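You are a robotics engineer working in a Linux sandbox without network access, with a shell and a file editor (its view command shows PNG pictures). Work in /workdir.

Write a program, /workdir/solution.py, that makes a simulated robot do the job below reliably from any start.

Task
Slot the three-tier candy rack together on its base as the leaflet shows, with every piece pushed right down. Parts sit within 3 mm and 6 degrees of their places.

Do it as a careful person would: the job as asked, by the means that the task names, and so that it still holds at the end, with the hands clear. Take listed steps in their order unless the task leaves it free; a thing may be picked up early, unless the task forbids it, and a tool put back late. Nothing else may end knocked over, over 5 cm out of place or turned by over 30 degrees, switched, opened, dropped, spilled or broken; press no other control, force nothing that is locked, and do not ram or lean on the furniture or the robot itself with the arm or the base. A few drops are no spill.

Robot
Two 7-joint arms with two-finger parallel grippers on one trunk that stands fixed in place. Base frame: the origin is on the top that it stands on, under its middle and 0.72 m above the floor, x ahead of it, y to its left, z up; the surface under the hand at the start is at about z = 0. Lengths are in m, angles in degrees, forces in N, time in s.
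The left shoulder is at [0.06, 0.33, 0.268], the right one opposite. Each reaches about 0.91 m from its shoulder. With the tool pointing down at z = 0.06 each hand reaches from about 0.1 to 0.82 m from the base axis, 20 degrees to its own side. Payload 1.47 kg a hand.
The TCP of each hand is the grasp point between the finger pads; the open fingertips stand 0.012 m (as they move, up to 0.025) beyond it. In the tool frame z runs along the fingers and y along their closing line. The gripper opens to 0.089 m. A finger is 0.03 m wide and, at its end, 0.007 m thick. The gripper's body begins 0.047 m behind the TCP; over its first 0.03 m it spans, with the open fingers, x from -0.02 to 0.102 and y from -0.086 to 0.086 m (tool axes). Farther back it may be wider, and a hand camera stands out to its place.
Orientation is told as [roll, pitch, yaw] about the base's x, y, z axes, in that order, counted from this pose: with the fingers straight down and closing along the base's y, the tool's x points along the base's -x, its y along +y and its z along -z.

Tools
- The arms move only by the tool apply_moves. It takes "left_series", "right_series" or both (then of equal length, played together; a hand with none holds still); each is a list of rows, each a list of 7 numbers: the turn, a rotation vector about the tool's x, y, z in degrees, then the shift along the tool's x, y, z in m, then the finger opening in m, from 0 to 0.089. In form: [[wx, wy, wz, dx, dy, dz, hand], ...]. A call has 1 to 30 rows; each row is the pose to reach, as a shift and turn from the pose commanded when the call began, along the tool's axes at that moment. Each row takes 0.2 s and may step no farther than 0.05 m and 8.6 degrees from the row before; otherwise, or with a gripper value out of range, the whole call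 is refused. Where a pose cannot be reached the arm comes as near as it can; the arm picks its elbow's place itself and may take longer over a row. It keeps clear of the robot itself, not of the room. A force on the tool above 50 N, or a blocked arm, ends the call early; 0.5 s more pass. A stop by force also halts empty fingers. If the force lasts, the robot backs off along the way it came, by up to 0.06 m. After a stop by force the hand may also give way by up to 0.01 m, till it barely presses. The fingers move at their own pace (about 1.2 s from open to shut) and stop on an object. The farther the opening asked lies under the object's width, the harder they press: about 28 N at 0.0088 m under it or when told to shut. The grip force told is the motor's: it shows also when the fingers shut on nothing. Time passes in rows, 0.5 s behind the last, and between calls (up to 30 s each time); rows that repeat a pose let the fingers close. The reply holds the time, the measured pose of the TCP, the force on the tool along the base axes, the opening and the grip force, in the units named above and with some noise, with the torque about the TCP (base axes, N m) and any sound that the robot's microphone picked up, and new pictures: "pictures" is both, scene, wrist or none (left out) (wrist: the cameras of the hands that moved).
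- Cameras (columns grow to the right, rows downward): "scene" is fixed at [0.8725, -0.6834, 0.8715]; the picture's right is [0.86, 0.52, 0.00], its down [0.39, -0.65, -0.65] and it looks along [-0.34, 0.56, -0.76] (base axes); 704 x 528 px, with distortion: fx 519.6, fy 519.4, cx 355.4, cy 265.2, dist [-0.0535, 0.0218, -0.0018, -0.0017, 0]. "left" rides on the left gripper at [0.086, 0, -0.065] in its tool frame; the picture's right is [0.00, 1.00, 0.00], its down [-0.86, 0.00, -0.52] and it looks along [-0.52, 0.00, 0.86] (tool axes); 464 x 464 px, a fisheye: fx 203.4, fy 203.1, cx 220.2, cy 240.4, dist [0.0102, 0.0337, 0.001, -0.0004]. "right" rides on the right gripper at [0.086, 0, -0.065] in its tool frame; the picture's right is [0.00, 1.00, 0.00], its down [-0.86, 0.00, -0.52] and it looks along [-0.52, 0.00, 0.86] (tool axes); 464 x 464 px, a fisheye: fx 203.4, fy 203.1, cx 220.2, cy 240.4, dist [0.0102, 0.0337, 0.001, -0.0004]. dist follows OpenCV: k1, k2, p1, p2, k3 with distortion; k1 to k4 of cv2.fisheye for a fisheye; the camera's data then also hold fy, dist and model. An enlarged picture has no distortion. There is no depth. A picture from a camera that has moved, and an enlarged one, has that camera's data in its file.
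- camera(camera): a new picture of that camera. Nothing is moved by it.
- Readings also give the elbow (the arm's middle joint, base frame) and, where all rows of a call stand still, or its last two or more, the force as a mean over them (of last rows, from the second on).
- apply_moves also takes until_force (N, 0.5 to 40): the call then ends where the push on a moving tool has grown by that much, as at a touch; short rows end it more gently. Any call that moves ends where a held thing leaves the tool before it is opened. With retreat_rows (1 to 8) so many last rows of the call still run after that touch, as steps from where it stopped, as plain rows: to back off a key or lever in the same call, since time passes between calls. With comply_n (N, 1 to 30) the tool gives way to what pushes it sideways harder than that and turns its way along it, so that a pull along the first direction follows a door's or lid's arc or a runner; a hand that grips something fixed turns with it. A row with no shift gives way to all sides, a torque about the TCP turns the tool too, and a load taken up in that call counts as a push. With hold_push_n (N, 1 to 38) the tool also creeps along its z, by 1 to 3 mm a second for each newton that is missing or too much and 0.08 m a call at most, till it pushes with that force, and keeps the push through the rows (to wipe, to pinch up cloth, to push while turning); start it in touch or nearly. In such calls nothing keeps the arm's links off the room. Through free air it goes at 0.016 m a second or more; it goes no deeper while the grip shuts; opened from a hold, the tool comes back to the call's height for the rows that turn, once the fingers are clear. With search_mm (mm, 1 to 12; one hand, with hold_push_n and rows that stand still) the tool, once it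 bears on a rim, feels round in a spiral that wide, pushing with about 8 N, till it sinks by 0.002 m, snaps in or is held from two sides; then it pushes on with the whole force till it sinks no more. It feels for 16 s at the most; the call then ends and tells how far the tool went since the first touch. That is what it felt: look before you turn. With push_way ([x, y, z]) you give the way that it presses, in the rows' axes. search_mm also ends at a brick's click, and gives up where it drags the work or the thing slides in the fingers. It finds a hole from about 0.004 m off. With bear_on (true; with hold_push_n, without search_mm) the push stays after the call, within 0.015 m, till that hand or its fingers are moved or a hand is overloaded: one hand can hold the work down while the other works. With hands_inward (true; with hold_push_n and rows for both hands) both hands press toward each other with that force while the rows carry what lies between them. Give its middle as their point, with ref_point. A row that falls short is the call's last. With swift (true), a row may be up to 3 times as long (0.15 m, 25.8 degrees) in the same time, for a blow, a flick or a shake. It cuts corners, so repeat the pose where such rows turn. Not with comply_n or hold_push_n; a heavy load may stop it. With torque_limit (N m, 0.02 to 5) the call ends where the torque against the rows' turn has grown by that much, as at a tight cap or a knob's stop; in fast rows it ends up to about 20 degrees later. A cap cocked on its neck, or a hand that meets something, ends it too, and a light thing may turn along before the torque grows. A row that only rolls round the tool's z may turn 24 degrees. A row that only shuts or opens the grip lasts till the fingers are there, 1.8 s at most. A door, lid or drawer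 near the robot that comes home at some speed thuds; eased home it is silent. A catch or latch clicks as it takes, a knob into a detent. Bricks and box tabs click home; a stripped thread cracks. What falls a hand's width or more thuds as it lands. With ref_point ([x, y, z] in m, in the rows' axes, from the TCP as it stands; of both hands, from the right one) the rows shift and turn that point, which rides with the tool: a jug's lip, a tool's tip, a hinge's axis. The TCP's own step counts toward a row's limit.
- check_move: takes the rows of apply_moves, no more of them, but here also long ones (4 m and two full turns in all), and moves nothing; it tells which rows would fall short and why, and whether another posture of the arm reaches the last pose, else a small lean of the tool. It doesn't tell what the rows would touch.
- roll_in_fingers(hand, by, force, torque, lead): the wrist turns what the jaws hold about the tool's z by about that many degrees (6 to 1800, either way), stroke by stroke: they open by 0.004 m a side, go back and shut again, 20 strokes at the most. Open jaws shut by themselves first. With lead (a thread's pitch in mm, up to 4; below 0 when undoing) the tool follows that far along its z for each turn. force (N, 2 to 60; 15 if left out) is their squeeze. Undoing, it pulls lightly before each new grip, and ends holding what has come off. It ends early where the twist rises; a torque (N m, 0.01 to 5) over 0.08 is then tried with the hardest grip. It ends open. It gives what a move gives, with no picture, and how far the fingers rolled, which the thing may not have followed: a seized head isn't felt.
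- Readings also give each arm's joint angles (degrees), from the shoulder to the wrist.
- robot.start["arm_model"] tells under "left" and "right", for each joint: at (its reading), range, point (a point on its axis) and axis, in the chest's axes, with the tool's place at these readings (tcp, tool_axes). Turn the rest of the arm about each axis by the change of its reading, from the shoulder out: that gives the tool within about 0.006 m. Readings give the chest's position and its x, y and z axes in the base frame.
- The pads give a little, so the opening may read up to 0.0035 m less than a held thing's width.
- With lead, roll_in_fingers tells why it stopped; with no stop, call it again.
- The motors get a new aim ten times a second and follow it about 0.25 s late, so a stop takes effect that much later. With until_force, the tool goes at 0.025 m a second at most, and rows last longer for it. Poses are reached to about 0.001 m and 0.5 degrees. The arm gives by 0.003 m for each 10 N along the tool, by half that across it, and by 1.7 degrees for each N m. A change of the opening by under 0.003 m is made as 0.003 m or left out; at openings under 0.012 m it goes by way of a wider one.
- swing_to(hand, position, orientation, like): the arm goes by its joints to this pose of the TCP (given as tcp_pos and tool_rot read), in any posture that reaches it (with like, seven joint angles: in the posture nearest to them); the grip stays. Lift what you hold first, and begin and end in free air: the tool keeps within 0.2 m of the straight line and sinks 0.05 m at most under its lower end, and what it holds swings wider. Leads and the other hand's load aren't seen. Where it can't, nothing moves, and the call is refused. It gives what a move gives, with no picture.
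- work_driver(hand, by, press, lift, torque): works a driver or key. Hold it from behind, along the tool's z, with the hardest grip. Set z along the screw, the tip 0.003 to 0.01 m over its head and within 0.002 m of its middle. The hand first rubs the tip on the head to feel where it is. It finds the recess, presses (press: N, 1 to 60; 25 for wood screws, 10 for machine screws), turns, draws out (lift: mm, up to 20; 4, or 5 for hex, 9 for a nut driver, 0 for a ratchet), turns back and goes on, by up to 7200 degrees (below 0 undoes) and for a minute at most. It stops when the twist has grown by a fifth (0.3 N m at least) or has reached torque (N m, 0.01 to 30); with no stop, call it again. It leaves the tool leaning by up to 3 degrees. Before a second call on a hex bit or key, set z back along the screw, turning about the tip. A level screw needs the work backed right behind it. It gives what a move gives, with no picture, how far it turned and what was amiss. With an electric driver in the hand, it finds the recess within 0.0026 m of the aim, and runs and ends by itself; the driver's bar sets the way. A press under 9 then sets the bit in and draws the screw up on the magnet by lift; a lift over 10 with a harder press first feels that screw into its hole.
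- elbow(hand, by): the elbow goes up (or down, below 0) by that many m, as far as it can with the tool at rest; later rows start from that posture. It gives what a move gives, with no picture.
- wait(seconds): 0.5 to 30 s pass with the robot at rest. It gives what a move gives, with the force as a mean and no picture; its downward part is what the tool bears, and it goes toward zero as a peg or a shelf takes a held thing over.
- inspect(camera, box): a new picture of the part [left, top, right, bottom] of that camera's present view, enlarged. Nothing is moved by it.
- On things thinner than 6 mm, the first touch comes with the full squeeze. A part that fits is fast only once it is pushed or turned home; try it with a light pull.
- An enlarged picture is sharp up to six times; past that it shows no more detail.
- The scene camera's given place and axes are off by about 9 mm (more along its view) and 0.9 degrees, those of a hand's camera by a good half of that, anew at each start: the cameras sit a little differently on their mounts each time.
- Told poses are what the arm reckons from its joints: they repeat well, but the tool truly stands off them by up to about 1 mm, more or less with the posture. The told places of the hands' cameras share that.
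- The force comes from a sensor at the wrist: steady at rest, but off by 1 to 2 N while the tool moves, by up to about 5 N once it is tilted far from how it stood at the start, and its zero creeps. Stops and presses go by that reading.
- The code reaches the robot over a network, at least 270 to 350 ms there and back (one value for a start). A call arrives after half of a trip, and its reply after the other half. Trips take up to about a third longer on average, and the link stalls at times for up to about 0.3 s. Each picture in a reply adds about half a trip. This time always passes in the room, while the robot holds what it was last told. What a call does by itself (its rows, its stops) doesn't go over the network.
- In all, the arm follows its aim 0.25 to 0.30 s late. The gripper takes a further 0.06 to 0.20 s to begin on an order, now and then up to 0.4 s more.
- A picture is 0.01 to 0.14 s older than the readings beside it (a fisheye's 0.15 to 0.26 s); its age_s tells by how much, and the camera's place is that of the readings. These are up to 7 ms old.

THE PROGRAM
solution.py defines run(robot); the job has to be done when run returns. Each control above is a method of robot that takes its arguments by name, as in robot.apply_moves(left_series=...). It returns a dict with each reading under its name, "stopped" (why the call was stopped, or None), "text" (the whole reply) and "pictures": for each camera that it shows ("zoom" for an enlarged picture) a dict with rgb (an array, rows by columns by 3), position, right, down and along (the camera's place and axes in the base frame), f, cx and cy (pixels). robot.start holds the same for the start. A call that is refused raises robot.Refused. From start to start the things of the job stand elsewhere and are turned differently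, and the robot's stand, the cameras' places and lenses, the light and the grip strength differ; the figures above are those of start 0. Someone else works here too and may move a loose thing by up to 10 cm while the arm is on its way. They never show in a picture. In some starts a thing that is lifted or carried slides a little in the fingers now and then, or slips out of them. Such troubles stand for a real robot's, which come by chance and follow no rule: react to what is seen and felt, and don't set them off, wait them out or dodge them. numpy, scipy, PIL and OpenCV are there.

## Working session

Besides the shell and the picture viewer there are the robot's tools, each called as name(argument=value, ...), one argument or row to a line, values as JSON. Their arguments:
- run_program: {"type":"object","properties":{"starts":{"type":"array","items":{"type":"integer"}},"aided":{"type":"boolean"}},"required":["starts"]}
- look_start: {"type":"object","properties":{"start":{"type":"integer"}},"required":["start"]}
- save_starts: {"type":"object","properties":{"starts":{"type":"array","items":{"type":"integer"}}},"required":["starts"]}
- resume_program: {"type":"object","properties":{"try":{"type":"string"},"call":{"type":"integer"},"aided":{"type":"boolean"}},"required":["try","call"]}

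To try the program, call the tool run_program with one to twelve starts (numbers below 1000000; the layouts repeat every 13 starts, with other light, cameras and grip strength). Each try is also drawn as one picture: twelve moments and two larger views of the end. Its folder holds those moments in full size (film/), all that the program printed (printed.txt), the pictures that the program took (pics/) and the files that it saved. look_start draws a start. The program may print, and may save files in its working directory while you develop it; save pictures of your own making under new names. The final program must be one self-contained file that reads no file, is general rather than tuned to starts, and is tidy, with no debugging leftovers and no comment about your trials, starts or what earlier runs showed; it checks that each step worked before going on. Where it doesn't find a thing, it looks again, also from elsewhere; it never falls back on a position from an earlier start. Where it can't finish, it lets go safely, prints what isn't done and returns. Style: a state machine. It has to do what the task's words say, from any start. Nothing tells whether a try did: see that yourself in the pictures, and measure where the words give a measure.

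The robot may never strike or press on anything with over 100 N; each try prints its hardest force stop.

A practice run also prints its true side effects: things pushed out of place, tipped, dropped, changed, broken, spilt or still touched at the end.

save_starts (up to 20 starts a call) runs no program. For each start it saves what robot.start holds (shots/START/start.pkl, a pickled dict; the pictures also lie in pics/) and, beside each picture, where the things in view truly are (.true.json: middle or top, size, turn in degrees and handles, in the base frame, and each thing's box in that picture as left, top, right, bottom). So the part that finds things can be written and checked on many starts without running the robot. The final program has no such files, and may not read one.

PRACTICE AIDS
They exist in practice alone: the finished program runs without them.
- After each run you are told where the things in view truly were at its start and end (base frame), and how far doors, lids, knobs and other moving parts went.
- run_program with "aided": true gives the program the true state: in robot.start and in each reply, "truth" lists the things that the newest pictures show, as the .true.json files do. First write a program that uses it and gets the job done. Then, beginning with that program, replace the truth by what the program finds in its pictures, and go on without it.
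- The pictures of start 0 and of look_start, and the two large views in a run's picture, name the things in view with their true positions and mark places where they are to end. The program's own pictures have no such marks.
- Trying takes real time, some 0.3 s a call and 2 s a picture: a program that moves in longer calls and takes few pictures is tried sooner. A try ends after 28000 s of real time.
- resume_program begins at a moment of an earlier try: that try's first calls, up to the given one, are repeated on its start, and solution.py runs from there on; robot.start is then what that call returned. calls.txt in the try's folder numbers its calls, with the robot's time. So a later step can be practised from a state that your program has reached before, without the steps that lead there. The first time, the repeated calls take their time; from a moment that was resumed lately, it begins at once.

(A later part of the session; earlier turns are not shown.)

```bash
cd /workdir/dev; cat p3_arm.py p4_kit.py
```

```text
# ---------------------------------------------------------------- cameras and arms

class Trouble(Exception):
    """Something that the present step cannot put right."""


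def enlarge(robot, camera, view, points, widest=1.0):
    """A new, enlarged picture round some points, from the camera that took `view` and has not moved since."""
    pixels = view.pixels_of(points)
    size = np.array(view.image.shape[1::-1])
    half = size / 2 * np.clip(((np.ptp(pixels, axis=0) + 12) / size).max(), 1 / 6, widest)
    middle = np.clip((pixels.min(0) + pixels.max(0)) / 2, half, size - half)
    reply = robot.inspect(camera=camera, box=[int(v) for v in (*middle - half, *middle + half)])
    close = View(reply["pictures"]["zoom"])
    turn = inverse(view.told) @ close.told
    turn[:3, 3] = 0
    close.pose, close.hiders = view.pose @ turn, list(view.hiders)
    return close


class Kinematics:
    """One arm's chain, to choose postures with the elbow up and the joints well inside their ranges.

    `rest` is the frame at its shoulder along whose x it parks; `body` holds its own column and the other, parked arm.
    """

    FREE_JOINTS = [0, 1, 3, 4, 5, 6]
    LOWEST, HIGHEST = (-165, -50, -1, 30, -150, -80, -165), (165, 100, 1, 177, 150, 170, 165)
    FOREARM = boxes_of(((-60, 60), (-50, 50), (-50, 340)))
    COLUMN = boxes_of(((-50, 50), (-50, 50), (-270, 0)))
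    PARKED = boxes_of(((-110, 70), (-70, 70), (-270, 350)), ((0, 450), (-70, 70), (230, 450)), ((280, 450), (-90, 90), (40, 450)))

    def __init__(self, start, hand, origin):
        model = start["arm_model"][hand]
        chest = np.eye(4)
        chest[:3, :3], chest[:3, 3] = np.transpose(start["chest axes"]), start["chest position"]
        chest = inverse(origin) @ chest
        self.ahead = heading(chest)
        self.zero = np.array(model["at"], float)
        self.points = carry(chest, model["point"])
        self.axes = np.array([unit(chest[:3, :3] @ axis) for axis in model["axis"]])
        self.tip = frame(carry(chest, model["tcp"]))
        self.tip[:3, :3] = Rotation.from_matrix(chest[:3, :3] @ np.transpose(model["tool_axes"])).as_matrix()
        self.shoulder = self.points[0]
        self.sense = np.sign(self.axes[0, 2])
        rests = {side: frame(carry(chest, start["arm_model"][side]["point"][0]), self.ahead + turn)
                 for side, turn in (("left", 35), ("right", -35))}
        self.rest = rests.pop(hand)
        self.body = [(self.rest, self.COLUMN), (*rests.values(), self.PARKED)]

    def forward(self, joints):
        pose, points, axes = np.eye(4), [], []
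        for point, axis, angle in zip(self.points, self.axes, joints - self.zero):
            points.append(carry(pose, point))
            axes.append(pose[:3, :3] @ axis)
            turn = nudge([0, 0, 0, *axis * angle])
            turn[:3, 3] = point - turn[:3, :3] @ point
            pose = pose @ turn
        return pose @ self.tip, np.array(points), np.array(axes)

    def bearing(self, position):
        return np.degrees(np.arctan2(*(position - self.shoulder)[1::-1]))

    def solve(self, target, near=None):
        """Joint angles for a tool pose, continuing from `near` if given; None if it is out of reach."""
        bearing = self.bearing(target[:3, 3])
        first, last = self.sense * wrap(bearing - self.ahead), self.sense * wrap(bearing - heading(target))
        joints = np.array([first, 10, 0, 110, 0, 60, last] if near is None else near, float)
        for _ in range(40):
            pose, points, axes = self.forward(joints)
            turn = Rotation.from_matrix(target[:3, :3] @ pose[:3, :3].T).as_rotvec()
            miss = np.r_[target[:3, 3] - pose[:3, 3], 0.3 * turn]
            if np.linalg.norm(miss) < 1e-4:
                return joints if near is not None else wrap(joints)
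            slopes = np.vstack([np.cross(axes, pose[:3, 3] - points).T, 0.3 * axes.T])[:, self.FREE_JOINTS]
            step = np.linalg.solve(slopes.T @ slopes + 1e-5 * np.eye(6), slopes.T @ miss)
            joints[self.FREE_JOINTS] += np.degrees(step * min(1, 0.4 / np.abs(step).max()))
        return None

    def strain(self, poses, obstacles=()):
        """How awkward a run of tool poses is; infinite where the arm cannot follow it or meets something."""
        joints, worst = None, 0.0
        for pose in poses:
            joints = self.solve(pose, joints)
            if joints is None or np.any(joints != np.clip(joints, self.LOWEST, self.HIGHEST)):
                return np.inf
            _, points, axes = self.forward(joints)
            backwards = axes[4] * np.sign(axes[4] @ (points[3] - points[5]))
            forearm = [(pointing(points[5], backwards, axes[5]), self.FOREARM)]
            if clearance(forearm, obstacles) < 0.005 or clearance(forearm + hand_solids(pose, 0.03), self.body) < 0.02:
                return np.inf
            excess = np.array([abs(joints[6]) - 135, joints[3] - 170, 55 - joints[3]])
            worst = max(worst, np.sum(np.maximum(excess / 10, 0) ** 2))
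        return worst


class Arm:
    """One arm: its readings, the pose last commanded (`aim`), its camera's mount and what it holds.

    Poses are given in the jig's frame; `origin` is where this arm reckons that frame to be. `exit` is the
    pose through which the hand has to leave the place where it is before it may go straight up. `sight` is
    its camera's last view, as long as it has not moved since.
    """

    def __init__(self, robot, hand):
        self.robot, self.hand = robot, hand
        self.origin, self.mount = np.eye(4), CAMERA_MOUNT
        self.chain = Kinematics(robot.start, hand, self.origin)
        self.read(robot.start)
        self.aim, self.opening = self.pose, min(self.gap, 0.089)
        self.calibrated = self.parked = False
        self.exit = self.sight = self.shape = self.grip = None
        self.slip = np.zeros(6)

    def rebase(self, jig):
        """Go on in the frame that has this pose in the present one."""
        self.origin = self.origin @ jig
        self.aim, self.pose = inverse(jig) @ self.aim, inverse(jig) @ self.pose
        self.exit, self.sight = None if self.exit is None else inverse(jig) @ self.exit, None
        self.chain = Kinematics(self.robot.start, self.hand, self.origin)

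    def read(self, reply):
        roll, pitch, yaw = reply[self.hand + "_tool_rot"]
        self.pose = inverse(self.origin) @ frame(reply[self.hand + "_tcp_pos"], yaw, pitch, roll) @ POINTING_DOWN
        self.force = reply[self.hand + "_force"] @ self.origin[:3, :3]
        self.gap, self.squeeze = reply[self.hand + "_finger_gap"], reply[self.hand + "_gripper_force"]
        self.stopped = reply.get("stopped")
        self.reply = reply

    def pinches(self):
        return self.gap > 0.8 * MM and self.squeeze > 8

    def feels(self, grip):
        return self.pinches() and -4.2 * MM < self.gap - grip.width < 3 * MM

    def check_load(self):
        if self.grip and not self.feels(self.grip):
            raise Trouble("it slipped out of the fingers")

    def set_fingers(self, opening):
        self.opening = opening
        for _ in range(2):
            self.read(self.robot.apply_moves(**{self.hand + "_series": [[0.0] * 6 + [float(opening)]]}, pictures="none"))
            if not self.stopped:
                break
            self.aim = self.pose

    def take(self, shape, grip, pose):
        """Shut the fingers on a piece that has this pose; tells whether they hold it."""
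        self.set_fingers(max(0.0, grip.width - 0.015))
        if self.feels(grip):
            self.shape, self.grip = shape, grip
            self.slip = as_nudge(inverse(self.pose) @ pose @ grip.pose) * [1, 0, 1, 0, 1, 0]
        return self.grip is not None

    def let_go(self, margin):
        opening, self.grip = min(self.grip.width + 2 * margin, self.grip.opening), None
        self.set_fingers(opening)
        self.aim = self.pose

    @property
    def hold(self):
        """The held piece's pose in the tool's frame."""
        return nudge(self.slip) @ inverse(self.grip.pose)

    def move(self, *legs, opening=None, look=False, **guards):
        """Go through legs of (pose, metres a row). With `look`, come to rest and return the camera's view."""
        self.parked, self.sight = False, None
        self.opening = self.opening if opening is None else opening
        poses = [self.aim]
        for pose, step in legs:
            start, change = poses[-1], as_nudge(inverse(poses[-1]) @ pose)
            count = int(np.ceil(max(np.linalg.norm(change[:3]) * MM / step, np.linalg.norm(change[3:]) / 8, 0.01)))
            poses += [between(start, pose, (k + 1) / count) for k in range(count)]
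        poses = poses[1:] + poses[-1:] * (2 * look if legs else 1)
        while poses:
            part, poses = poses[:30], poses[30:]
            changes = [as_nudge(inverse(self.aim) @ pose) for pose in part]
            rows = [[*map(float, c[3:]), *map(float, c[:3] * MM), float(self.opening)] for c in changes]
            resting = look and not poses
            self.read(self.robot.apply_moves(**{self.hand + "_series": rows}, **guards,
                                             pictures="wrist" if resting else "none"))
            miss = np.abs(as_nudge(inverse(part[-1]) @ self.pose) * [1, 1, 1, 2, 2, 2]).max()
            self.aim = self.pose if self.stopped or "comply_n" in guards or miss > (2 if resting else 6) else part[-1]
            self.check_load()
            if (self.stopped or miss > 12) and not guards:
                raise Trouble(f"the {self.hand} arm cannot follow its path")
            if self.stopped:
                return self.move(look=True) if look else None
        self.sight = self.view(self.reply["pictures"][self.hand]) if look else None
        return self.sight

    def swing(self, pose):
        """Go to a pose by the joints, into a posture with the elbow up; failing that, in a straight line."""
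        joints = self.chain.solve(pose)
        if joints is None:
            raise Trouble(f"a pose is out of the {self.hand} arm's reach")
        told = self.origin @ pose @ POINTING_DOWN
        angles = Rotation.from_matrix(told[:3, :3]).as_euler("xyz", degrees=True)
        self.parked, self.sight = False, None
        try:
            self.read(self.robot.swing_to(hand=self.hand, position=told[:3, 3].tolist(),
                                          orientation=angles.tolist(), like=joints.tolist()))
        except self.robot.Refused:
            self.move((pose, 0.03))
        self.aim = self.pose if self.stopped else pose
        self.check_load()
        if self.stopped:
            raise Trouble(f"the {self.hand} arm met something on its way")

    def within_reach(self, pose):
        """The pose, drawn towards the shoulder as far as the arm needs."""
        inward = unit((self.chain.shoulder - pose[:3, 3]) * [1, 1, 0])
        for distance in np.arange(0, 0.2, 0.01):
            candidate = moved(pose, *inward * distance)
            joints = self.chain.solve(candidate)
            if joints is not None and joints[3] > 38:
                return candidate
        return pose

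    def view(self, picture):
        """The hand camera's picture, placed by the tool's pose and the calibrated mount."""
        view = View(picture)
        view.tool = inverse(self.origin) @ view.told @ inverse(CAMERA_MOUNT)
        view.tool[:3, 3] = self.pose[:3, 3]
        view.pose = view.tool @ self.mount
        view.hiders = [(pose, boxes[1:]) for pose, boxes in hand_solids(view.tool, self.gap)]
        return view

    def solids(self, pose):
        """The hand and what it holds, with the tool at this pose."""
        return hand_solids(pose, self.gap) + (self.shape.at(pose @ self.hold) if self.grip else [])

    def lookout(self, eye, target, stances):
        """The tool's pose that puts the camera near `eye` with `target` in plain sight beside the fingers, if any."""
        outward = frame(yaw=self.chain.bearing(eye))[:3, 0]
        for inward, (turn, lean) in stances:
            place = eye - inward * outward
            pose = pointing(place, target - place, outward) @ frame(yaw=turn, pitch=8, roll=lean) @ frame(-CAMERA_MOUNT[:3, 3])
            if self.chain.strain([pose]) < 5:
                return pose
        return None


# ---------------------------------------------------------------- the kit and how it is gripped (mm)

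TOLERANCE = (2.5, 2.5, 2.5, 4.5, 4.5, 4.5)


def tightness(gap):
    """The cost of passing something at this distance."""
    return np.inf if gap < 0.2 * MM else 3 * max(0.0, 1 - gap / (3 * MM))


class Grip:
    """A way to hold a piece; `pose` is the tool's and `ways` are the directions to come in by, in the piece's frame.

    A final grip can set the piece into the rack. A flush one ends at the far face of a piece that lies flat.
    """

    def __init__(self, pose, ways, width, margin, cost, final, flush):
        self.pose, self.ways, self.cost, self.final, self.flush = pose, ways, cost, final, flush
        self.width, self.opening = width * MM, (width + 2 * margin) * MM


def grips(width, closing, places, cost=0.0, tilts=(0,), margin=8.0, final=False, flush=False):
    """Grips with the camera to either side; a place is where the fingertips come and the way they point."""
    made = []
    for (tips, along), tilt, side in itertools.product(places, sorted({*tilts, *-np.array(tilts)}), (1, -1)):
        way = nudge([0, 0, 0, *closing * tilt])[:3, :3] @ along
        pose = pointing((np.array(tips) - along * 14 * abs(np.sin(tilt * DEG))) * MM, way, np.cross(side * closing, way))
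        made.append(Grip(advanced(pose, -fingertip(width * MM)), [along, way][:1 + (tilt != 0)], width, margin,
                         cost + abs(tilt) / 10 + abs(tips[0]) / 40, final, flush))
    return made


def edge_grips(width, closing, thickness, places, cost=0.0, margin=7.0):
    """Grips across an upright board's edges, from either face."""
    return grips(width, closing, [((x, side * (thickness / 2 - 0.5), z), side * EY) for x, z in places for side in (1, -1)],
                 cost, tilts=(0, 22), margin=margin, flush=True)


def side_grips():
    tiers = list(zip(TIER_X, TIER_Z))
    return (grips(9, EY, [((x, 0, z - 14), -EZ) for x, z in tiers], tilts=(0, 20), final=True)
            + grips(9, EY, [((8, 0, 22), EZ), ((-86, 0, 50), EX), ((88, 0, 20), -EX)], tilts=(0, 20, 40))
            + edge_grips(30, EX, 9, [(x, z + 17.5) for x, z in tiers], margin=4)
            + edge_grips(30, EX, 9, [(x, -17.5) for x in FEET_X], cost=2))


def shelf_grips():
    def across(depth, **options):
        return grips(55, EY, [((x, 0, -depth), -EZ) for x in (0, -45, 45, -80, 80)], tilts=(0, 10, 20), final=True, **options)

    faces = [((x, side * 8, -4.5), -side * EY) for x in (-60, 0, 60) for side in (1, -1)]
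    faces += [((side * 100, 0, -4.5), -side * EX) for side in (1, -1)]
    return (across(16) + across(8.5, cost=1, flush=True) + across(8.5, cost=2, flush=True, margin=3)
            + grips(SHELF_THICKNESS, EZ, faces, tilts=(0, 30)))


def panel_grips(height, depth):
    faces = [((x, 0, 22), EZ) for x in (-60, 0, 60)]
    faces += [((side * 98, 0, z), -side * EX) for side in (1, -1) for z in (height - 25, 26)]
    across = edge_grips(height, EZ, 6, [(x, height / 2) for x in range(-75, 76, 25)]) if height < 80 else []
    return (grips(6, EY, [((x, 0, height - depth), -EZ) for x in (0, -45, 45)], tilts=(0, 20), final=True)
            + grips(6, EY, faces, tilts=(0, 20, 40)) + across
            + edge_grips(15, EX, 6, [(-112.5, -5.5), (112.5, -5.5)], cost=3, margin=1.2))


def divider_grips():
    made = grips(6, EY, [((x, 0, 6), -EZ) for x in (0, -10, 10)], tilts=(0, 15, 30, 45), final=True)
    made += grips(6, EY, [((0, 0, 3), EZ), ((-13, 0, 12), EX), ((13, 0, 12), -EX)], tilts=(0, 30))
    for margin, cost in ((7, 0), (2.5, 1)):
        made += edge_grips(52, EX, 6, [(0, 9)], cost, margin) + edge_grips(52, EX, 6, [(0, -2), (0, 20)], cost + 1, margin)
        made += edge_grips(26, EZ, 6, [(-29.5, 13), (29.5, 13)], cost + 2, margin)
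        made += edge_grips(34, EZ, 6, [(x, 9) for x in (0, -10, 10)], cost, margin)
    return made


def leaflet_grips():
    places = [((x, 0, 130), -EZ) for x in (0, -80, 80, -160, 160)]
    places += [((side * 188, 0, z), -side * EX) for side in (1, -1) for z in (0, 60, 120)]
    return grips(LEAFLET_THICKNESS, EY, places, tilts=(0, 20, 40), margin=10, final=True)


class Kind:
    """Where the jig keeps one kind of piece, how it can be gripped and how deep it goes into its slots."""

    def __init__(self, stock, ways, entry, reversible=True):
        self.stock, self.grips, self.entry, self.reversible = stock, ways, entry * MM, reversible

    @functools.cache
    def partners(self, grip):
        """The final grips with which the other hand can take over a piece held with this one, and at what cost."""
        giver = [solid for back, gap in ((0, grip.width), (0, grip.opening), (0.03, grip.opening))
                 for solid in hand_solids(advanced(grip.pose, -back), gap)]
        gaps = {other: min(clearance(hand_solids(advanced(other.pose, -back), other.opening), giver) for back in (0, 0.025))
                for other in self.grips if other.final and not other.flush}
        return {other: other.cost + tightness(gap / 5) for other, gap in gaps.items() if gap > 3.5 * MM}


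class Piece:
    """A piece of the rack: where it belongs and where it was last seen, both in the jig's frame.

    `passes` tells of an edge that it has to pass closely on its way down: that edge's height, and how far
    the piece is held towards the front above and below it.
    """

    def __init__(self, name, kind, shape, goal, passes=None):
        self.name, self.kind, self.shape, self.goal = name, kind, shape, goal
        self.passes = None if passes is None else np.array(passes) * MM
        self.pose = None
        self.done = self.loose = self.lost = False
        self.spurned = collections.Counter()

    def solids(self):
        return self.shape.at(self.pose)

    def middle(self):
        return carry(self.pose, self.shape.middle)

    def found_at(self, pose):
        """Note where a lost piece has turned up; a shelf is the same either side up."""
        if self.shape in (SHELF, TOP_SHELF) and pose[2, 2] < 0:
            pose = pose @ frame((0, 0, -SHELF_THICKNESS * MM), roll=180)
        self.pose, self.lost, self.loose = pose, False, True

    def goals(self):
        return (self.goal, self.goal @ HALF_TURN)[:1 + self.kind.reversible]

    def settle(self):
        """Tick the piece off if it has just been seen in its place; tells whether that is so."""
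        def error(goal):
            middle = frame(self.shape.middle)
            return np.abs(as_nudge(inverse(goal @ middle) @ self.pose @ middle) / TOLERANCE).max()

        goal = min(self.goals(), key=error)
        was_done, self.done = self.done, not self.lost and error(goal) < 1
        self.loose = not self.done and (self.loose or was_done)
        if self.done:
            self.pose = self.goal = goal
        return self.done


def kit():
    """The pieces in the leaflet's order."""
    sides = Kind([spot(x, -300, -1, -90) for x in (-130, -78)], side_grips(), FOOT_DEPTH, reversible=False)
    shelves = Kind([spot(x, 300, 4, 90) for x in (-49, 36, 121)], shelf_grips(), TAB_HEIGHT)
    lips = Kind([spot(x, -300, BOARD_Z, 90) for x in (130, 78, 26)], panel_grips(LIP_HEIGHT, 13), NOTCH_DEPTH)
    header = Kind([spot(-26, -300, BOARD_Z, 90)], panel_grips(HEADER_HEIGHT, 28), NOTCH_DEPTH)
    dividers = Kind([spot(-130, y, -5) for y in HOLDER_Y], divider_grips(), DIVIDER_TAB)
    tops = [z + SHELF_THICKNESS for z in TIER_Z]
    panels = [spot(x, 0, z - NOTCH_DEPTH, 90) for x, z in zip(NOTCH_X, NOTCH_Z)]
    backs = [z - NOTCH_DEPTH + height for z, height in zip(NOTCH_Z[1:], (LIP_HEIGHT, LIP_HEIGHT, HEADER_HEIGHT))]
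    lanes = [(0, -LANE_Y), (0, LANE_Y), (1, -LANE_Y), (1, LANE_Y), (2, 0)]
    pieces = [Piece(name, sides, SIDE, spot(0, y, 0)) for name, y in (("left side", SIDE_Y), ("right side", -SIDE_Y))]
    pieces += [Piece(f"shelf {k + 1}", shelves, shape, spot(TIER_X[k], 0, tops[k], 90))
               for k, shape in enumerate((SHELF, SHELF, TOP_SHELF))]
    pieces += [Piece(f"lip {k + 1}", lips, LIP, panels[k], (tops[k], 2, -1)) for k in range(3)]
    pieces += [Piece("header", header, HEADER, panels[3], (tops[2], -2, 1))]
    pieces += [Piece(f"divider {k + 1}", dividers, DIVIDER, spot(TIER_X[tier], y, tops[tier]), (backs[tier], 3, 0))
               for k, (tier, y) in enumerate(lanes)]
    for kind in (sides, shelves, lips, header, dividers):
        for piece, pose in zip([p for p in pieces if p.kind is kind], kind.stock):
            piece.pose = pose
    return pieces
```

```bash
cd /workdir/dev; sed -n 1,400p p5_job.py
```

```text
# ---------------------------------------------------------------- the job

RACK_HEIGHT, PARK_HEIGHT = 0.2, 0.33
LOOK_BACK, ENTRY_BACK = 0.07, 0.15
STANDING = (3, 3, 1, 0.5, 0.5, 2)
LOOSE = (5, 5, 5, 4, 4, 4)
SETBACKS_ALLOWED = 8
SQUARE_ON = [*itertools.product((0, 0.04, -0.04, 0.08, -0.08, 0.12, -0.12), ((0, 0), (30, 0), (-30, 0)))]
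ALSO_ASKANCE = [*itertools.product((0, -0.04), ((0, 0), (30, 0), (-30, 0), (75, -30), (-75, 30)))]
DIVIDER_ZONES = np.array([(-0.01, 0.07, 0.03), (-0.13, 0.3, 0.03)])
LEAFLET_LOOKOUTS = ((-0.14, 0.02, 0.37), (-0.12, 0.12, 0.5), (0.1, 0.05, 0.5), (0.1, 0.05, 0.37),
                    (-0.3, 0.12, 0.5), (-0.3, 0.02, 0.37))


class Job:
    """The state machine: each state does one step, checks it and returns the state to go on with.

    A step that fails raises Trouble; `recover` then goes on from what the hands feel.
    """

    def __init__(self, robot):
        self.robot = robot
        self.arms = [Arm(robot, hand) for hand in ("right", "left")]
        self.scene = View(robot.start["pictures"]["scene"])
        self.views = [arm.view(robot.start["pictures"][arm.hand]) for arm in self.arms] + [self.scene]
        self.pieces = kit()
        self.leaflet = Piece("leaflet", Kind([], leaflet_grips(), 0, reversible=False), LEAFLET, None)
        self.leaflet.lost = self.leaflet.loose = True
        self.leaflet_home = self.piece = self.arm = self.grip = self.way = None
        self.direct, self.drift, self.memory = False, np.eye(4), []
        self.setbacks = collections.Counter()

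    def run(self):
        state = self.survey
        while state is not None:
            try:
                state = state()
            except (Trouble, self.robot.Refused) as trouble:
                print(f"{self.piece.name if self.piece else 'Looking round'}: {trouble}")
                self.setbacks[self.piece] += 1
                if self.setbacks[self.piece] > SETBACKS_ALLOWED + 2:
                    state = None if state == self.finish else self.finish
                elif self.piece:
                    state = self.recover
        missing = [piece.name for piece in self.pieces if not piece.done]
        missing += ["putting the leaflet back"] * self.leaflet_astray()
        print("Not done: " + ", ".join(missing) if missing else "The rack is assembled.")

    # ------------------------------------------------------------ what is where

    def things(self):
        """All known things but the one at hand, as (shape, pose)."""
        return [(JIG, np.eye(4)), (BASE, np.eye(4))] + [(p.shape, p.pose) for p in self.pieces + [self.leaflet]
                                                        if p is not self.piece and not p.lost]

    def solids(self, margin=0.0):
        """The solids of those things, the leaflet's with a margin round them."""
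        return [(part, boxes + np.array([[-margin], [margin]]) * (shape is LEAFLET))
                for shape, pose in self.things() for part, boxes in shape.at(pose)]

    def rack(self):
        """The base and the pieces that are set into it, as (shape, pose)."""
        return [(BASE, np.eye(4))] + [(p.shape, p.pose) for p in self.pieces if p.done and p is not self.piece]

    def leaflet_astray(self):
        if self.leaflet_home is None:
            return False
        change = as_nudge(inverse(self.leaflet_home) @ self.leaflet.pose)
        return bool(np.linalg.norm(change[:3]) > 30 or np.linalg.norm(change[3:]) > 12)

    def other(self, arm):
        return self.arms[arm is self.arms[0]]

    def nearest_arm(self, point):
        return min(self.arms, key=lambda arm: np.linalg.norm(arm.chain.shoulder - point))

    # ------------------------------------------------------------ getting about

    def travel(self, arm, pose):
        """Leave the present place, go up until well above everything near the way, and swing over to above a pose."""
        if arm.exit is not None:
            arm.move((arm.exit, 0.025))
            arm.exit = None
        points = carry(self.leaflet.pose, LEAFLET.points) if self.leaflet.pose is not None else np.zeros((0, 3))
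        near = cKDTree(np.linspace(arm.aim[:2, 3], pose[:2, 3], 20)).query(points[:, :2])[0] < 0.2
        floor = 0.06 + points[near, 2].max(initial=0.25 if self.leaflet.lost else RACK_HEIGHT)
        start, end = (arm.within_reach(moved(p, z=max(0.0, floor - corners_of(arm.solids(p))[:, 2].min())))
                      for p in (arm.aim, pose))
        if start[2, 3] > arm.aim[2, 3] + 0.003:
            arm.move((start, 0.045))
        arm.swing(end)

    def park(self, arm):
        if not arm.parked:
            self.travel(arm, at_height(arm.chain.rest @ tool((0.38, 0, 0), 180), PARK_HEIGHT))
            arm.parked = True

    def work_with(self, arm):
        """Make this the working arm, with the other one out of its way."""
        self.park(self.other(arm))
        self.arm = arm

    def stand_off(self, distance):
        """The tool's pose this far before the planned grip."""
        return moved(self.piece.pose @ self.grip.pose, *-distance * self.piece.pose[:3, :3] @ self.way)

    def come_in(self):
        """Bring the open hand to where its way to the piece begins, and look from there."""
        arm, entry = self.arm, self.arm.within_reach(self.stand_off(ENTRY_BACK))
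        self.travel(arm, entry)
        return arm.move((entry, 0.04), opening=self.grip.opening, look=True)

    # ------------------------------------------------------------ planning

    def plan(self):
        """Choose the grip, the way in and the way round that are free and strain the joints least; returns the arm, if any."""
        piece, options = self.piece, []
        obstacles, by_hand_over = self.solids(margin=0.008), (None,) * (piece is not self.leaflet)

        @functools.cache
        def entering(grip, k):
            start = advanced(piece.pose @ grip.pose, -0.0025 * grip.flush)
            way = piece.pose[:3, :3] @ grip.ways[k]
            poses = [moved(start, *-back * way) for back in (0, 0.02, 0.04, LOOK_BACK, 0.11, ENTRY_BACK)]
            poses += [moved(poses[-1], z=up) for up in (0.04, 0.08, 0.12)]
            worst = 0.0
            for step, pose in enumerate(poses):
                if worst < np.inf:
                    around = obstacles + piece.solids() * (step > 3)
                    worst = max(worst, tightness(clearance(hand_solids(pose, grip.opening), around)))
            return worst, poses[5], poses[3], piece.pose @ grip.pose

        def hardship(arm, grip, k, goal):
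            cost, entry, *path = entering(grip, k)
            if cost < np.inf and goal is not None:
                end = goal @ grip.pose
                high = moved(end, z=0.1)
                path += [between(path[1], high, 0.5), high, end]
                cost += self.placing(grip, goal)
            if cost < np.inf:
                entry = arm.within_reach(entry)
                hands = [solid for part in (0, 0.33, 0.67) for solid in hand_solids(between(entry, path[0], part), grip.opening)]
                cost += arm.chain.strain(path, obstacles) + arm.chain.strain([entry]) / 100 + tightness(clearance(hands, obstacles)) / 100
            if cost < np.inf and goal is None:
                cost += min(piece.kind.partners(grip).values(), default=10 if grip.flush else np.inf)
            return cost

        for arm, grip in itertools.product(self.arms, piece.kind.grips):
            start = piece.pose @ grip.pose
            cost = (grip.cost + 3 * piece.spurned[grip] + 3 * (1 + start[2, 2])
                    + 14 * np.linalg.norm((start[:3, 3] - arm.chain.shoulder)[:2])
                    + 0.5 * (arm is not self.arm) + 0.3 * (grip is not self.grip))
            for k, goal in itertools.product(range(len(grip.ways)), piece.goals() * grip.final + by_hand_over):
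                turn = 630 if goal is None else np.linalg.norm(as_nudge(inverse(piece.pose) @ goal)[3:])
                if start[2, 2] < 0.1:
                    options.append((cost + k + turn / 90, arm, grip, k, goal))
        best = (np.inf,)
        for cost, *option in sorted(options, key=lambda option: option[0]):
            if cost < best[0]:
                best = min(best, (cost + hardship(*option), *option), key=lambda option: option[0])
        if best[0] == np.inf:
            return None
        _, arm, self.grip, k, goal = best
        self.way, self.direct = self.grip.ways[k], goal is not None
        piece.goal = goal if self.direct else piece.goal
        return arm

    def placing(self, grip, goal):
        """The cost of setting the piece into the rack with this grip, best with the camera before the rack."""
        end = goal @ grip.pose
        gap = clearance(hand_solids(end, min(grip.opening, grip.width + 0.012)), self.solids(margin=0.008))
        return tightness(gap) + (end[0, 0] < -0.5)

    def meetings(self, giver):
        """Ways to pass the piece to the other hand, as (cost, its grip, the goal, the piece's pose)."""
        piece, taker = self.piece, self.other(giver)
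        across = unit(taker.chain.shoulder - giver.chain.shoulder)
        ahead = frame(yaw=giver.chain.ahead)[:3, 0]
        middle = (giver.chain.shoulder + taker.chain.shoulder) / 2 + 0.32 * ahead + 0.1 * EZ
        for grip, nearness in piece.kind.partners(giver.grip).items():
            cost, k = min((self.placing(grip, goal) + taker.chain.strain([moved(goal @ grip.pose, z=z) for z in (0.1, 0)]), k)
                          for k, goal in enumerate(piece.goals()))
            giving, taking = inverse(giver.hold), grip.pose
            own = pointing((giving + taking)[:3, 3] / 2, (giving - taking)[:3, 2], (giving + taking)[:3, 2] + 0.01 * EY)
            for lean in (0, 30, -30, 60) if cost < np.inf else ():
                pose = pointing(middle, across, np.sin(lean * DEG) * ahead - np.cos(lean * DEG) * EZ) @ inverse(own)
                strain = giver.chain.strain([pose @ giving, advanced(pose @ giving, -0.1)])
                strain += taker.chain.strain([advanced(pose @ taking, -ENTRY_BACK), pose @ taking])
                yield cost + strain + nearness + 3 * piece.spurned[grip] + abs(lean) / 30, grip, piece.goals()[k], pose

    def pushes(self):
        """Ways to push a fallen piece lengthwise or crosswise with shut fingers, as (cost, arm, first pose, last pose)."""
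        piece, obstacles = self.piece, self.solids(margin=0.008)
        if piece is self.leaflet or not piece.loose:
            return
        corners, middle = corners_of(piece.solids()), piece.middle()
        height = max(corners[:, 2].min() + 0.0025, (corners[:, 2].min() + middle[2]) / 2)
        touch = min(0.0, clearance(piece.solids(), obstacles)) - 0.0015
        for turn, length in itertools.product(range(0, 360, 90), (0.03, 0.06, 0.09)):
            axes = frame(middle, heading(piece.pose) + turn)
            way, behind = axes[:3, 0], carry(inverse(axes), corners)[:, 0].min() - 0.022
            track = [moved(piece.pose, *way * part + 0.002 * EZ) for part in np.linspace(0, length, 7)]
            if ((middle + length * way)[0] > max(middle[0], 0.13)
                    or any(clearance(piece.shape.at(pose), obstacles) < touch for pose in track)):
                continue
            options = []
            for arm, yaw, tilt in itertools.product(self.arms, range(0, 360, 90), (0, 22, -22)):
                first = advanced(axes @ tool((behind, 0, 0), yaw, tilt), -fingertip(0))
                first = moved(first, z=height - corners_of(hand_solids(first, 0))[:, 2].min())
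                path = [moved(first, *way * part) for part in np.linspace(0, length + 0.01, 5)]
                path = [advanced(first, -back) for back in (0.1, 0.05)] + path + [advanced(path[-1], -0.05)]
                cost = max(tightness(clearance(hand_solids(pose, 0), obstacles)) for pose in path)
                if cost < np.inf and clearance(hand_solids(first, 0), piece.solids()) > 0:
                    options.append((cost + arm.chain.strain(path, obstacles) + abs(tilt) / 20 - 30 * length, arm, first, path[-2]))
            yield from sorted((option for option in options if option[0] < np.inf), key=lambda option: option[0])[:1]

    # ------------------------------------------------------------ seeing

    def overlook(self, points):
        """An enlarged picture of these points from the scene camera, in a list that is empty if it is of no use."""
        if self.scene is None:
            return []
        view = enlarge(self.robot, "scene", self.scene, points)
        view.hiders = [solid for arm in self.arms for solid in hand_solids(arm.pose, arm.gap)]
        return [view]

    def close_up(self, arm, centre, radius):
        """An enlarged picture round a point from the camera of a hand that has just had a look."""
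        across = arm.sight.pose[:3, :2].T
        close = enlarge(self.robot, arm.hand, arm.sight, centre + radius * np.vstack([across, -across]), widest=0.65)
        close.hiders += hand_solids(self.other(arm).pose, self.other(arm).gap)
        return close

    def look_from(self, arm, eye, target, stances):
        """Have a hand look at a point from a place; tells whether it could."""
        pose = arm.lookout(np.array(eye), target, stances)
        if pose is not None:
            with contextlib.suppress(Trouble):
                self.travel(arm, pose)
                return arm.move(opening=0.012, look=True) is not None
        return False

    def look_at(self, centre, radius, eyes, count):
        """So many enlarged pictures round a point, from the first of these places that the nearer hand can reach."""
        self.work_with(self.nearest_arm(centre))
        views = (self.close_up(self.arm, centre, radius) for eye in eyes if self.look_from(self.arm, eye, centre, SQUARE_ON))
        return list(itertools.islice(views, count))

    def look_round(self, centre, radius, count=5):
        bearing = self.nearest_arm(centre).chain.bearing(centre)
        eyes = [centre * [1, 1, 0] + carry(frame(yaw=bearing + turn), (out, 0, 0.37))
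                for turn, out in ((180, 0.2), (100, 0.17), (260, 0.17), (0, 0.06), (180, 0.06))]
        return self.look_at(centre, radius, eyes, count)

    def watch(self):
        """Have the idle hand look at the piece's place from its own side of the rack, as nearly face on as it can."""
        idle, goal = self.other(self.arm), self.piece.goal
        own, busy = (arm.chain.bearing(np.zeros(3)) + 180 for arm in (idle, self.arm))
        eyes = [carry(frame(yaw=own + np.sign(wrap(own - busy)) * turn), (0.36, 0, 0.38)) for turn in range(-15, 76, 15)]
        for eye in sorted(eyes, key=lambda eye: -abs(eye @ goal[:3, 1])):
            if idle.sight is None:
                self.look_from(idle, eye, goal[:3, 3] + 0.05 * EZ, ALSO_ASKANCE)

    def side_views(self, pose):
        """Enlarged pictures of the piece at this pose, with the rack below it, from the scene camera and the idle hand."""
        idle, centre = self.other(self.arm), carry(pose, self.piece.shape.middle) - 0.03 * EZ
        views = self.overlook(centre + 0.16 * np.vstack([np.eye(3), -np.eye(3)]))
        return views + ([self.close_up(idle, centre, 0.15)] if idle.sight else [])

    def placed(self, views, in_the_way=()):
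        """Those views that show the rack clearly, with their cameras' poses corrected by it."""
        clear = []
        for view in views:
            seen = [Sighting(view, shape, lambda x, pose=pose: inverse(view.pose @ nudge(x)) @ pose, [*self.solids(), *in_the_way])
                    for shape, pose in self.rack()]
            start = best_of(seen, grid(np.zeros(6), {3: (0.6, 0.06), 4: (0.6, 0.06)}), 1.5)
            x, _ = fit(seen, start, (1.5, 1.5, 1.5, 0.3, 0.3, 0.2), (3, 2, 1.5, 1.5), np.zeros(6))
            self.last_placed = (view.data["f"], x, support(seen, x))
            if support(seen, x) > 0.5:
                view.pose = view.pose @ nudge(x)
                clear.append(view)
        return clear

    def match(self, views, pose, spread, **options):
        return Match(views, self.piece.shape, pose, spread, self.solids(), **options)

    def convincing(self, found):
        if found.shape in (SHELF, TOP_SHELF) and abs(found.pose[2, 2]) > 0.7:
            rival = Match([s.view for s in found.sightings], TOP_SHELF if found.shape is SHELF else SHELF, found.pose,
                          STANDING, self.solids())
            return found.support > 0.6 and found.slots > max(0.5, rival.slots)
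        return found.support > 0.4

    def recognise(self, view, spread):
        """Measure the piece in a new view, with the earlier ones if it is loose; tells whether it is there."""
        piece = self.piece
        if piece.loose:
            self.views = self.views[-4:] + [self.close_up(self.arm, piece.middle(), piece.shape.radius + 0.015)]
            found = self.match(self.views, piece.pose, LOOSE, reaches=(10, 6, 4, 2.5, 1.5, 1.5))
            there = found.support > 0.4 and support(found.sightings[-1:], found.change) > 0.3
        else:
            found = self.match([view], piece.pose, spread)
            there, found.pose = self.convincing(found), frame(found.pose[:3, 3], heading(found.pose))
        if there:
            piece.pose = found.pose
        return there

    def identify(self, view):
        """Pick the piece out where it should be, or else in the place of another one of its kind."""
        piece = self.piece
        if self.recognise(view, STANDING):
            return True
        for twin in self.pieces:
            if twin.kind is piece.kind and twin is not piece and not (twin.done or twin.loose or piece.loose):
                piece.pose, twin.pose = twin.pose, piece.pose
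                if self.recognise(view, STANDING):
                    return True
                piece.pose, twin.pose = twin.pose, piece.pose
        return False

    def discover(self, views, shape, centre, radius, guesses):
        """The best match of a shape with the edges that the known things don't explain, in each of its flips."""
        if len(views) < 3:
            return []
        self.placed(views)
        for view in views:
            things = self.things()
            for earlier in self.memory if shape is DIVIDER else ():
                if np.abs(as_nudge(inverse(earlier.told) @ view.told)).max() < 4:
                    view.compare(earlier, [solid for pose in self.piece.kind.stock for solid in shape.at(pose)])
                    things = [thing for thing in things if thing[0] in (shape, JIG)]
            view.ignore(things, self.solids())
        matches = [Match(views, shape, guess, (8, 8, 8, 4, 4, 4), self.solids(), reaches=(9, 6, 4, 2.5, 1.5))
                   for guess in likely_poses(views, shape, centre, radius, self.solids()) + guesses]
        matches = sorted((found for found in matches if not buried(shape, found.pose, self.solids())),
                         key=lambda found: found.evidence)
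        matches = [Match(views, shape, best.pose @ flip, LOOSE, self.solids()) for best in matches[-1:] for flip in shape.flips]
        return matches * any(found.evidence > 0.15 for found in matches)

    def follow_board(self):
        """Go on from the board's new place if the scene camera shows that it has been moved; tells whether it has."""
        places = []
        for view in self.overlook(JIG.points * 1.25):
            for guess in [np.eye(4)] + scan(view, JIG, np.eye(4), 0.12, range(-25, 26), count=3, cell=3 * MM):
                solids = [(guess @ part, boxes) for part, boxes in self.solids()]
                seen = [Sighting(view, shape, lambda x, pose=pose: inverse(view.pose) @ guess @ nudge(x) @ pose, solids)
                        for shape, pose in self.things() if shape is not LEAFLET]
                x, _ = fit(seen, np.zeros(6), (5, 5, 0, 0, 0, 1), (3, 2, 1.5))
                places.append((support(seen, x) + 0.15 * (not places), guess @ nudge(x)))
        quality, jig = max(places, key=lambda place: place[0], default=(0, np.eye(4)))
        if quality < 0.6 or np.abs(as_nudge(jig) * [1, 1, 1, 4, 4, 4]).max() < 4:
            return False
        for arm in self.arms:
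            arm.rebase(jig)
        self.scene.pose, self.views, self.memory = inverse(jig) @ self.scene.pose, [], []
        if self.leaflet_home is not None:
            self.leaflet.pose, self.leaflet_home = inverse(jig) @ self.leaflet.pose, inverse(jig) @ self.leaflet_home
        return True

    def measure(self, wrist):
        """Measure how the piece sits in the fingers (`slip`) and how the arm is off against the rack (`drift`)."""
        arm, shape, others = self.arm, self.piece.shape, self.solids()
        grip, pose = inverse(arm.grip.pose), wrist.tool @ arm.hold
        rack = [Sighting(wrist, part, lambda x, place=place: inverse(wrist.tool @ nudge(x[6:]) @ arm.mount) @ place,
                         others + shape.at(pose))
                for part, place in self.rack()]
        held = [Sighting(wrist, shape, lambda x: inverse(arm.mount) @ nudge(x[:6]) @ grip, others)]
        held += [Sighting(view, shape, lambda x, view=view: inverse(view.pose) @ wrist.tool @ nudge(x[6:]) @ nudge(x[:6]) @ grip, others)
                 for view in self.placed(self.side_views(pose), shape.at(pose))]
        arm_spread, slip_spread = (1, 1, 1, 0.2, 0.2, 0.2), (3, 1, 5, 0.5, 3, 0.5)
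        kept, _ = fit(rack, np.r_[arm.slip, np.zeros(6)], (0,) * 6 + arm_spread)
        if support(rack, kept) < 0.5 and self.follow_board():
            raise Trouble("the board has been moved")
        downward = np.r_[-wrist.tool[2, :3] * [1, 0, 1], np.zeros(9)]
        sunk = best_of(held, kept + np.arange(-4, 16, 0.5)[:, None] * downward, 1.5)
        anyhow = best_of(held, grid(kept, {0: (9, 1.5), 2: (10.5, 1.5), 4: (10, 1)}), 2.0)
        results = []
        for x, doubt in ((kept, 0.0), (sunk, 0.01), (anyhow, 0.08)):
            x = best_of(held, grid(x, {1: (2, 0.4), 5: (1, 0.33)}), 1.0)
            x = best_of(held, grid(x, {0: (1.5, 0.5), 2: (1.5, 0.5), 4: (1, 0.33)}), 1.0)
            x, _ = fit(rack + held, x, slip_spread + arm_spread, (3, 2, 1.5, 1.5), np.r_[arm.slip * [1, 0, 1, 0, 1, 0], [0] * 6])
            results.append((support(held, x) - doubt, x))
        quality, x = max(results, key=lambda result: result[0])
        arm.slip, self.drift = x[:6], wrist.tool @ nudge(x[6:]) @ inverse(wrist.tool)
        return quality

    def measure_sag(self, view):
        """Measure how the piece sits in the working hand; held by its very edge, it may have swung far."""
        arm, held = self.arm, view.tool @ self.arm.hold
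        pads = advanced(view.tool, fingertip(arm.gap) - 0.003)
        poses = np.array([pads @ nudge(x) @ inverse(pads) @ held for x in grid(np.zeros(6), {3: (20, 2), 4: (60, 2)})])
        swung = poses[np.argsort(-outline_scores([view], arm.shape, poses, 3.0))[:24 * arm.grip.flush]]
        found = max((self.match([view], pose, LOOSE, reaches=(10, 6, 4, 2.5, 1.5)) for pose in [held, *swung]),
                    key=lambda found: found.evidence)
        arm.slip = as_nudge(inverse(view.tool) @ found.pose @ arm.grip.pose)

    def examine(self, views):
        """Make sure that the piece sits in its place; if it doesn't, note where it is."""
```

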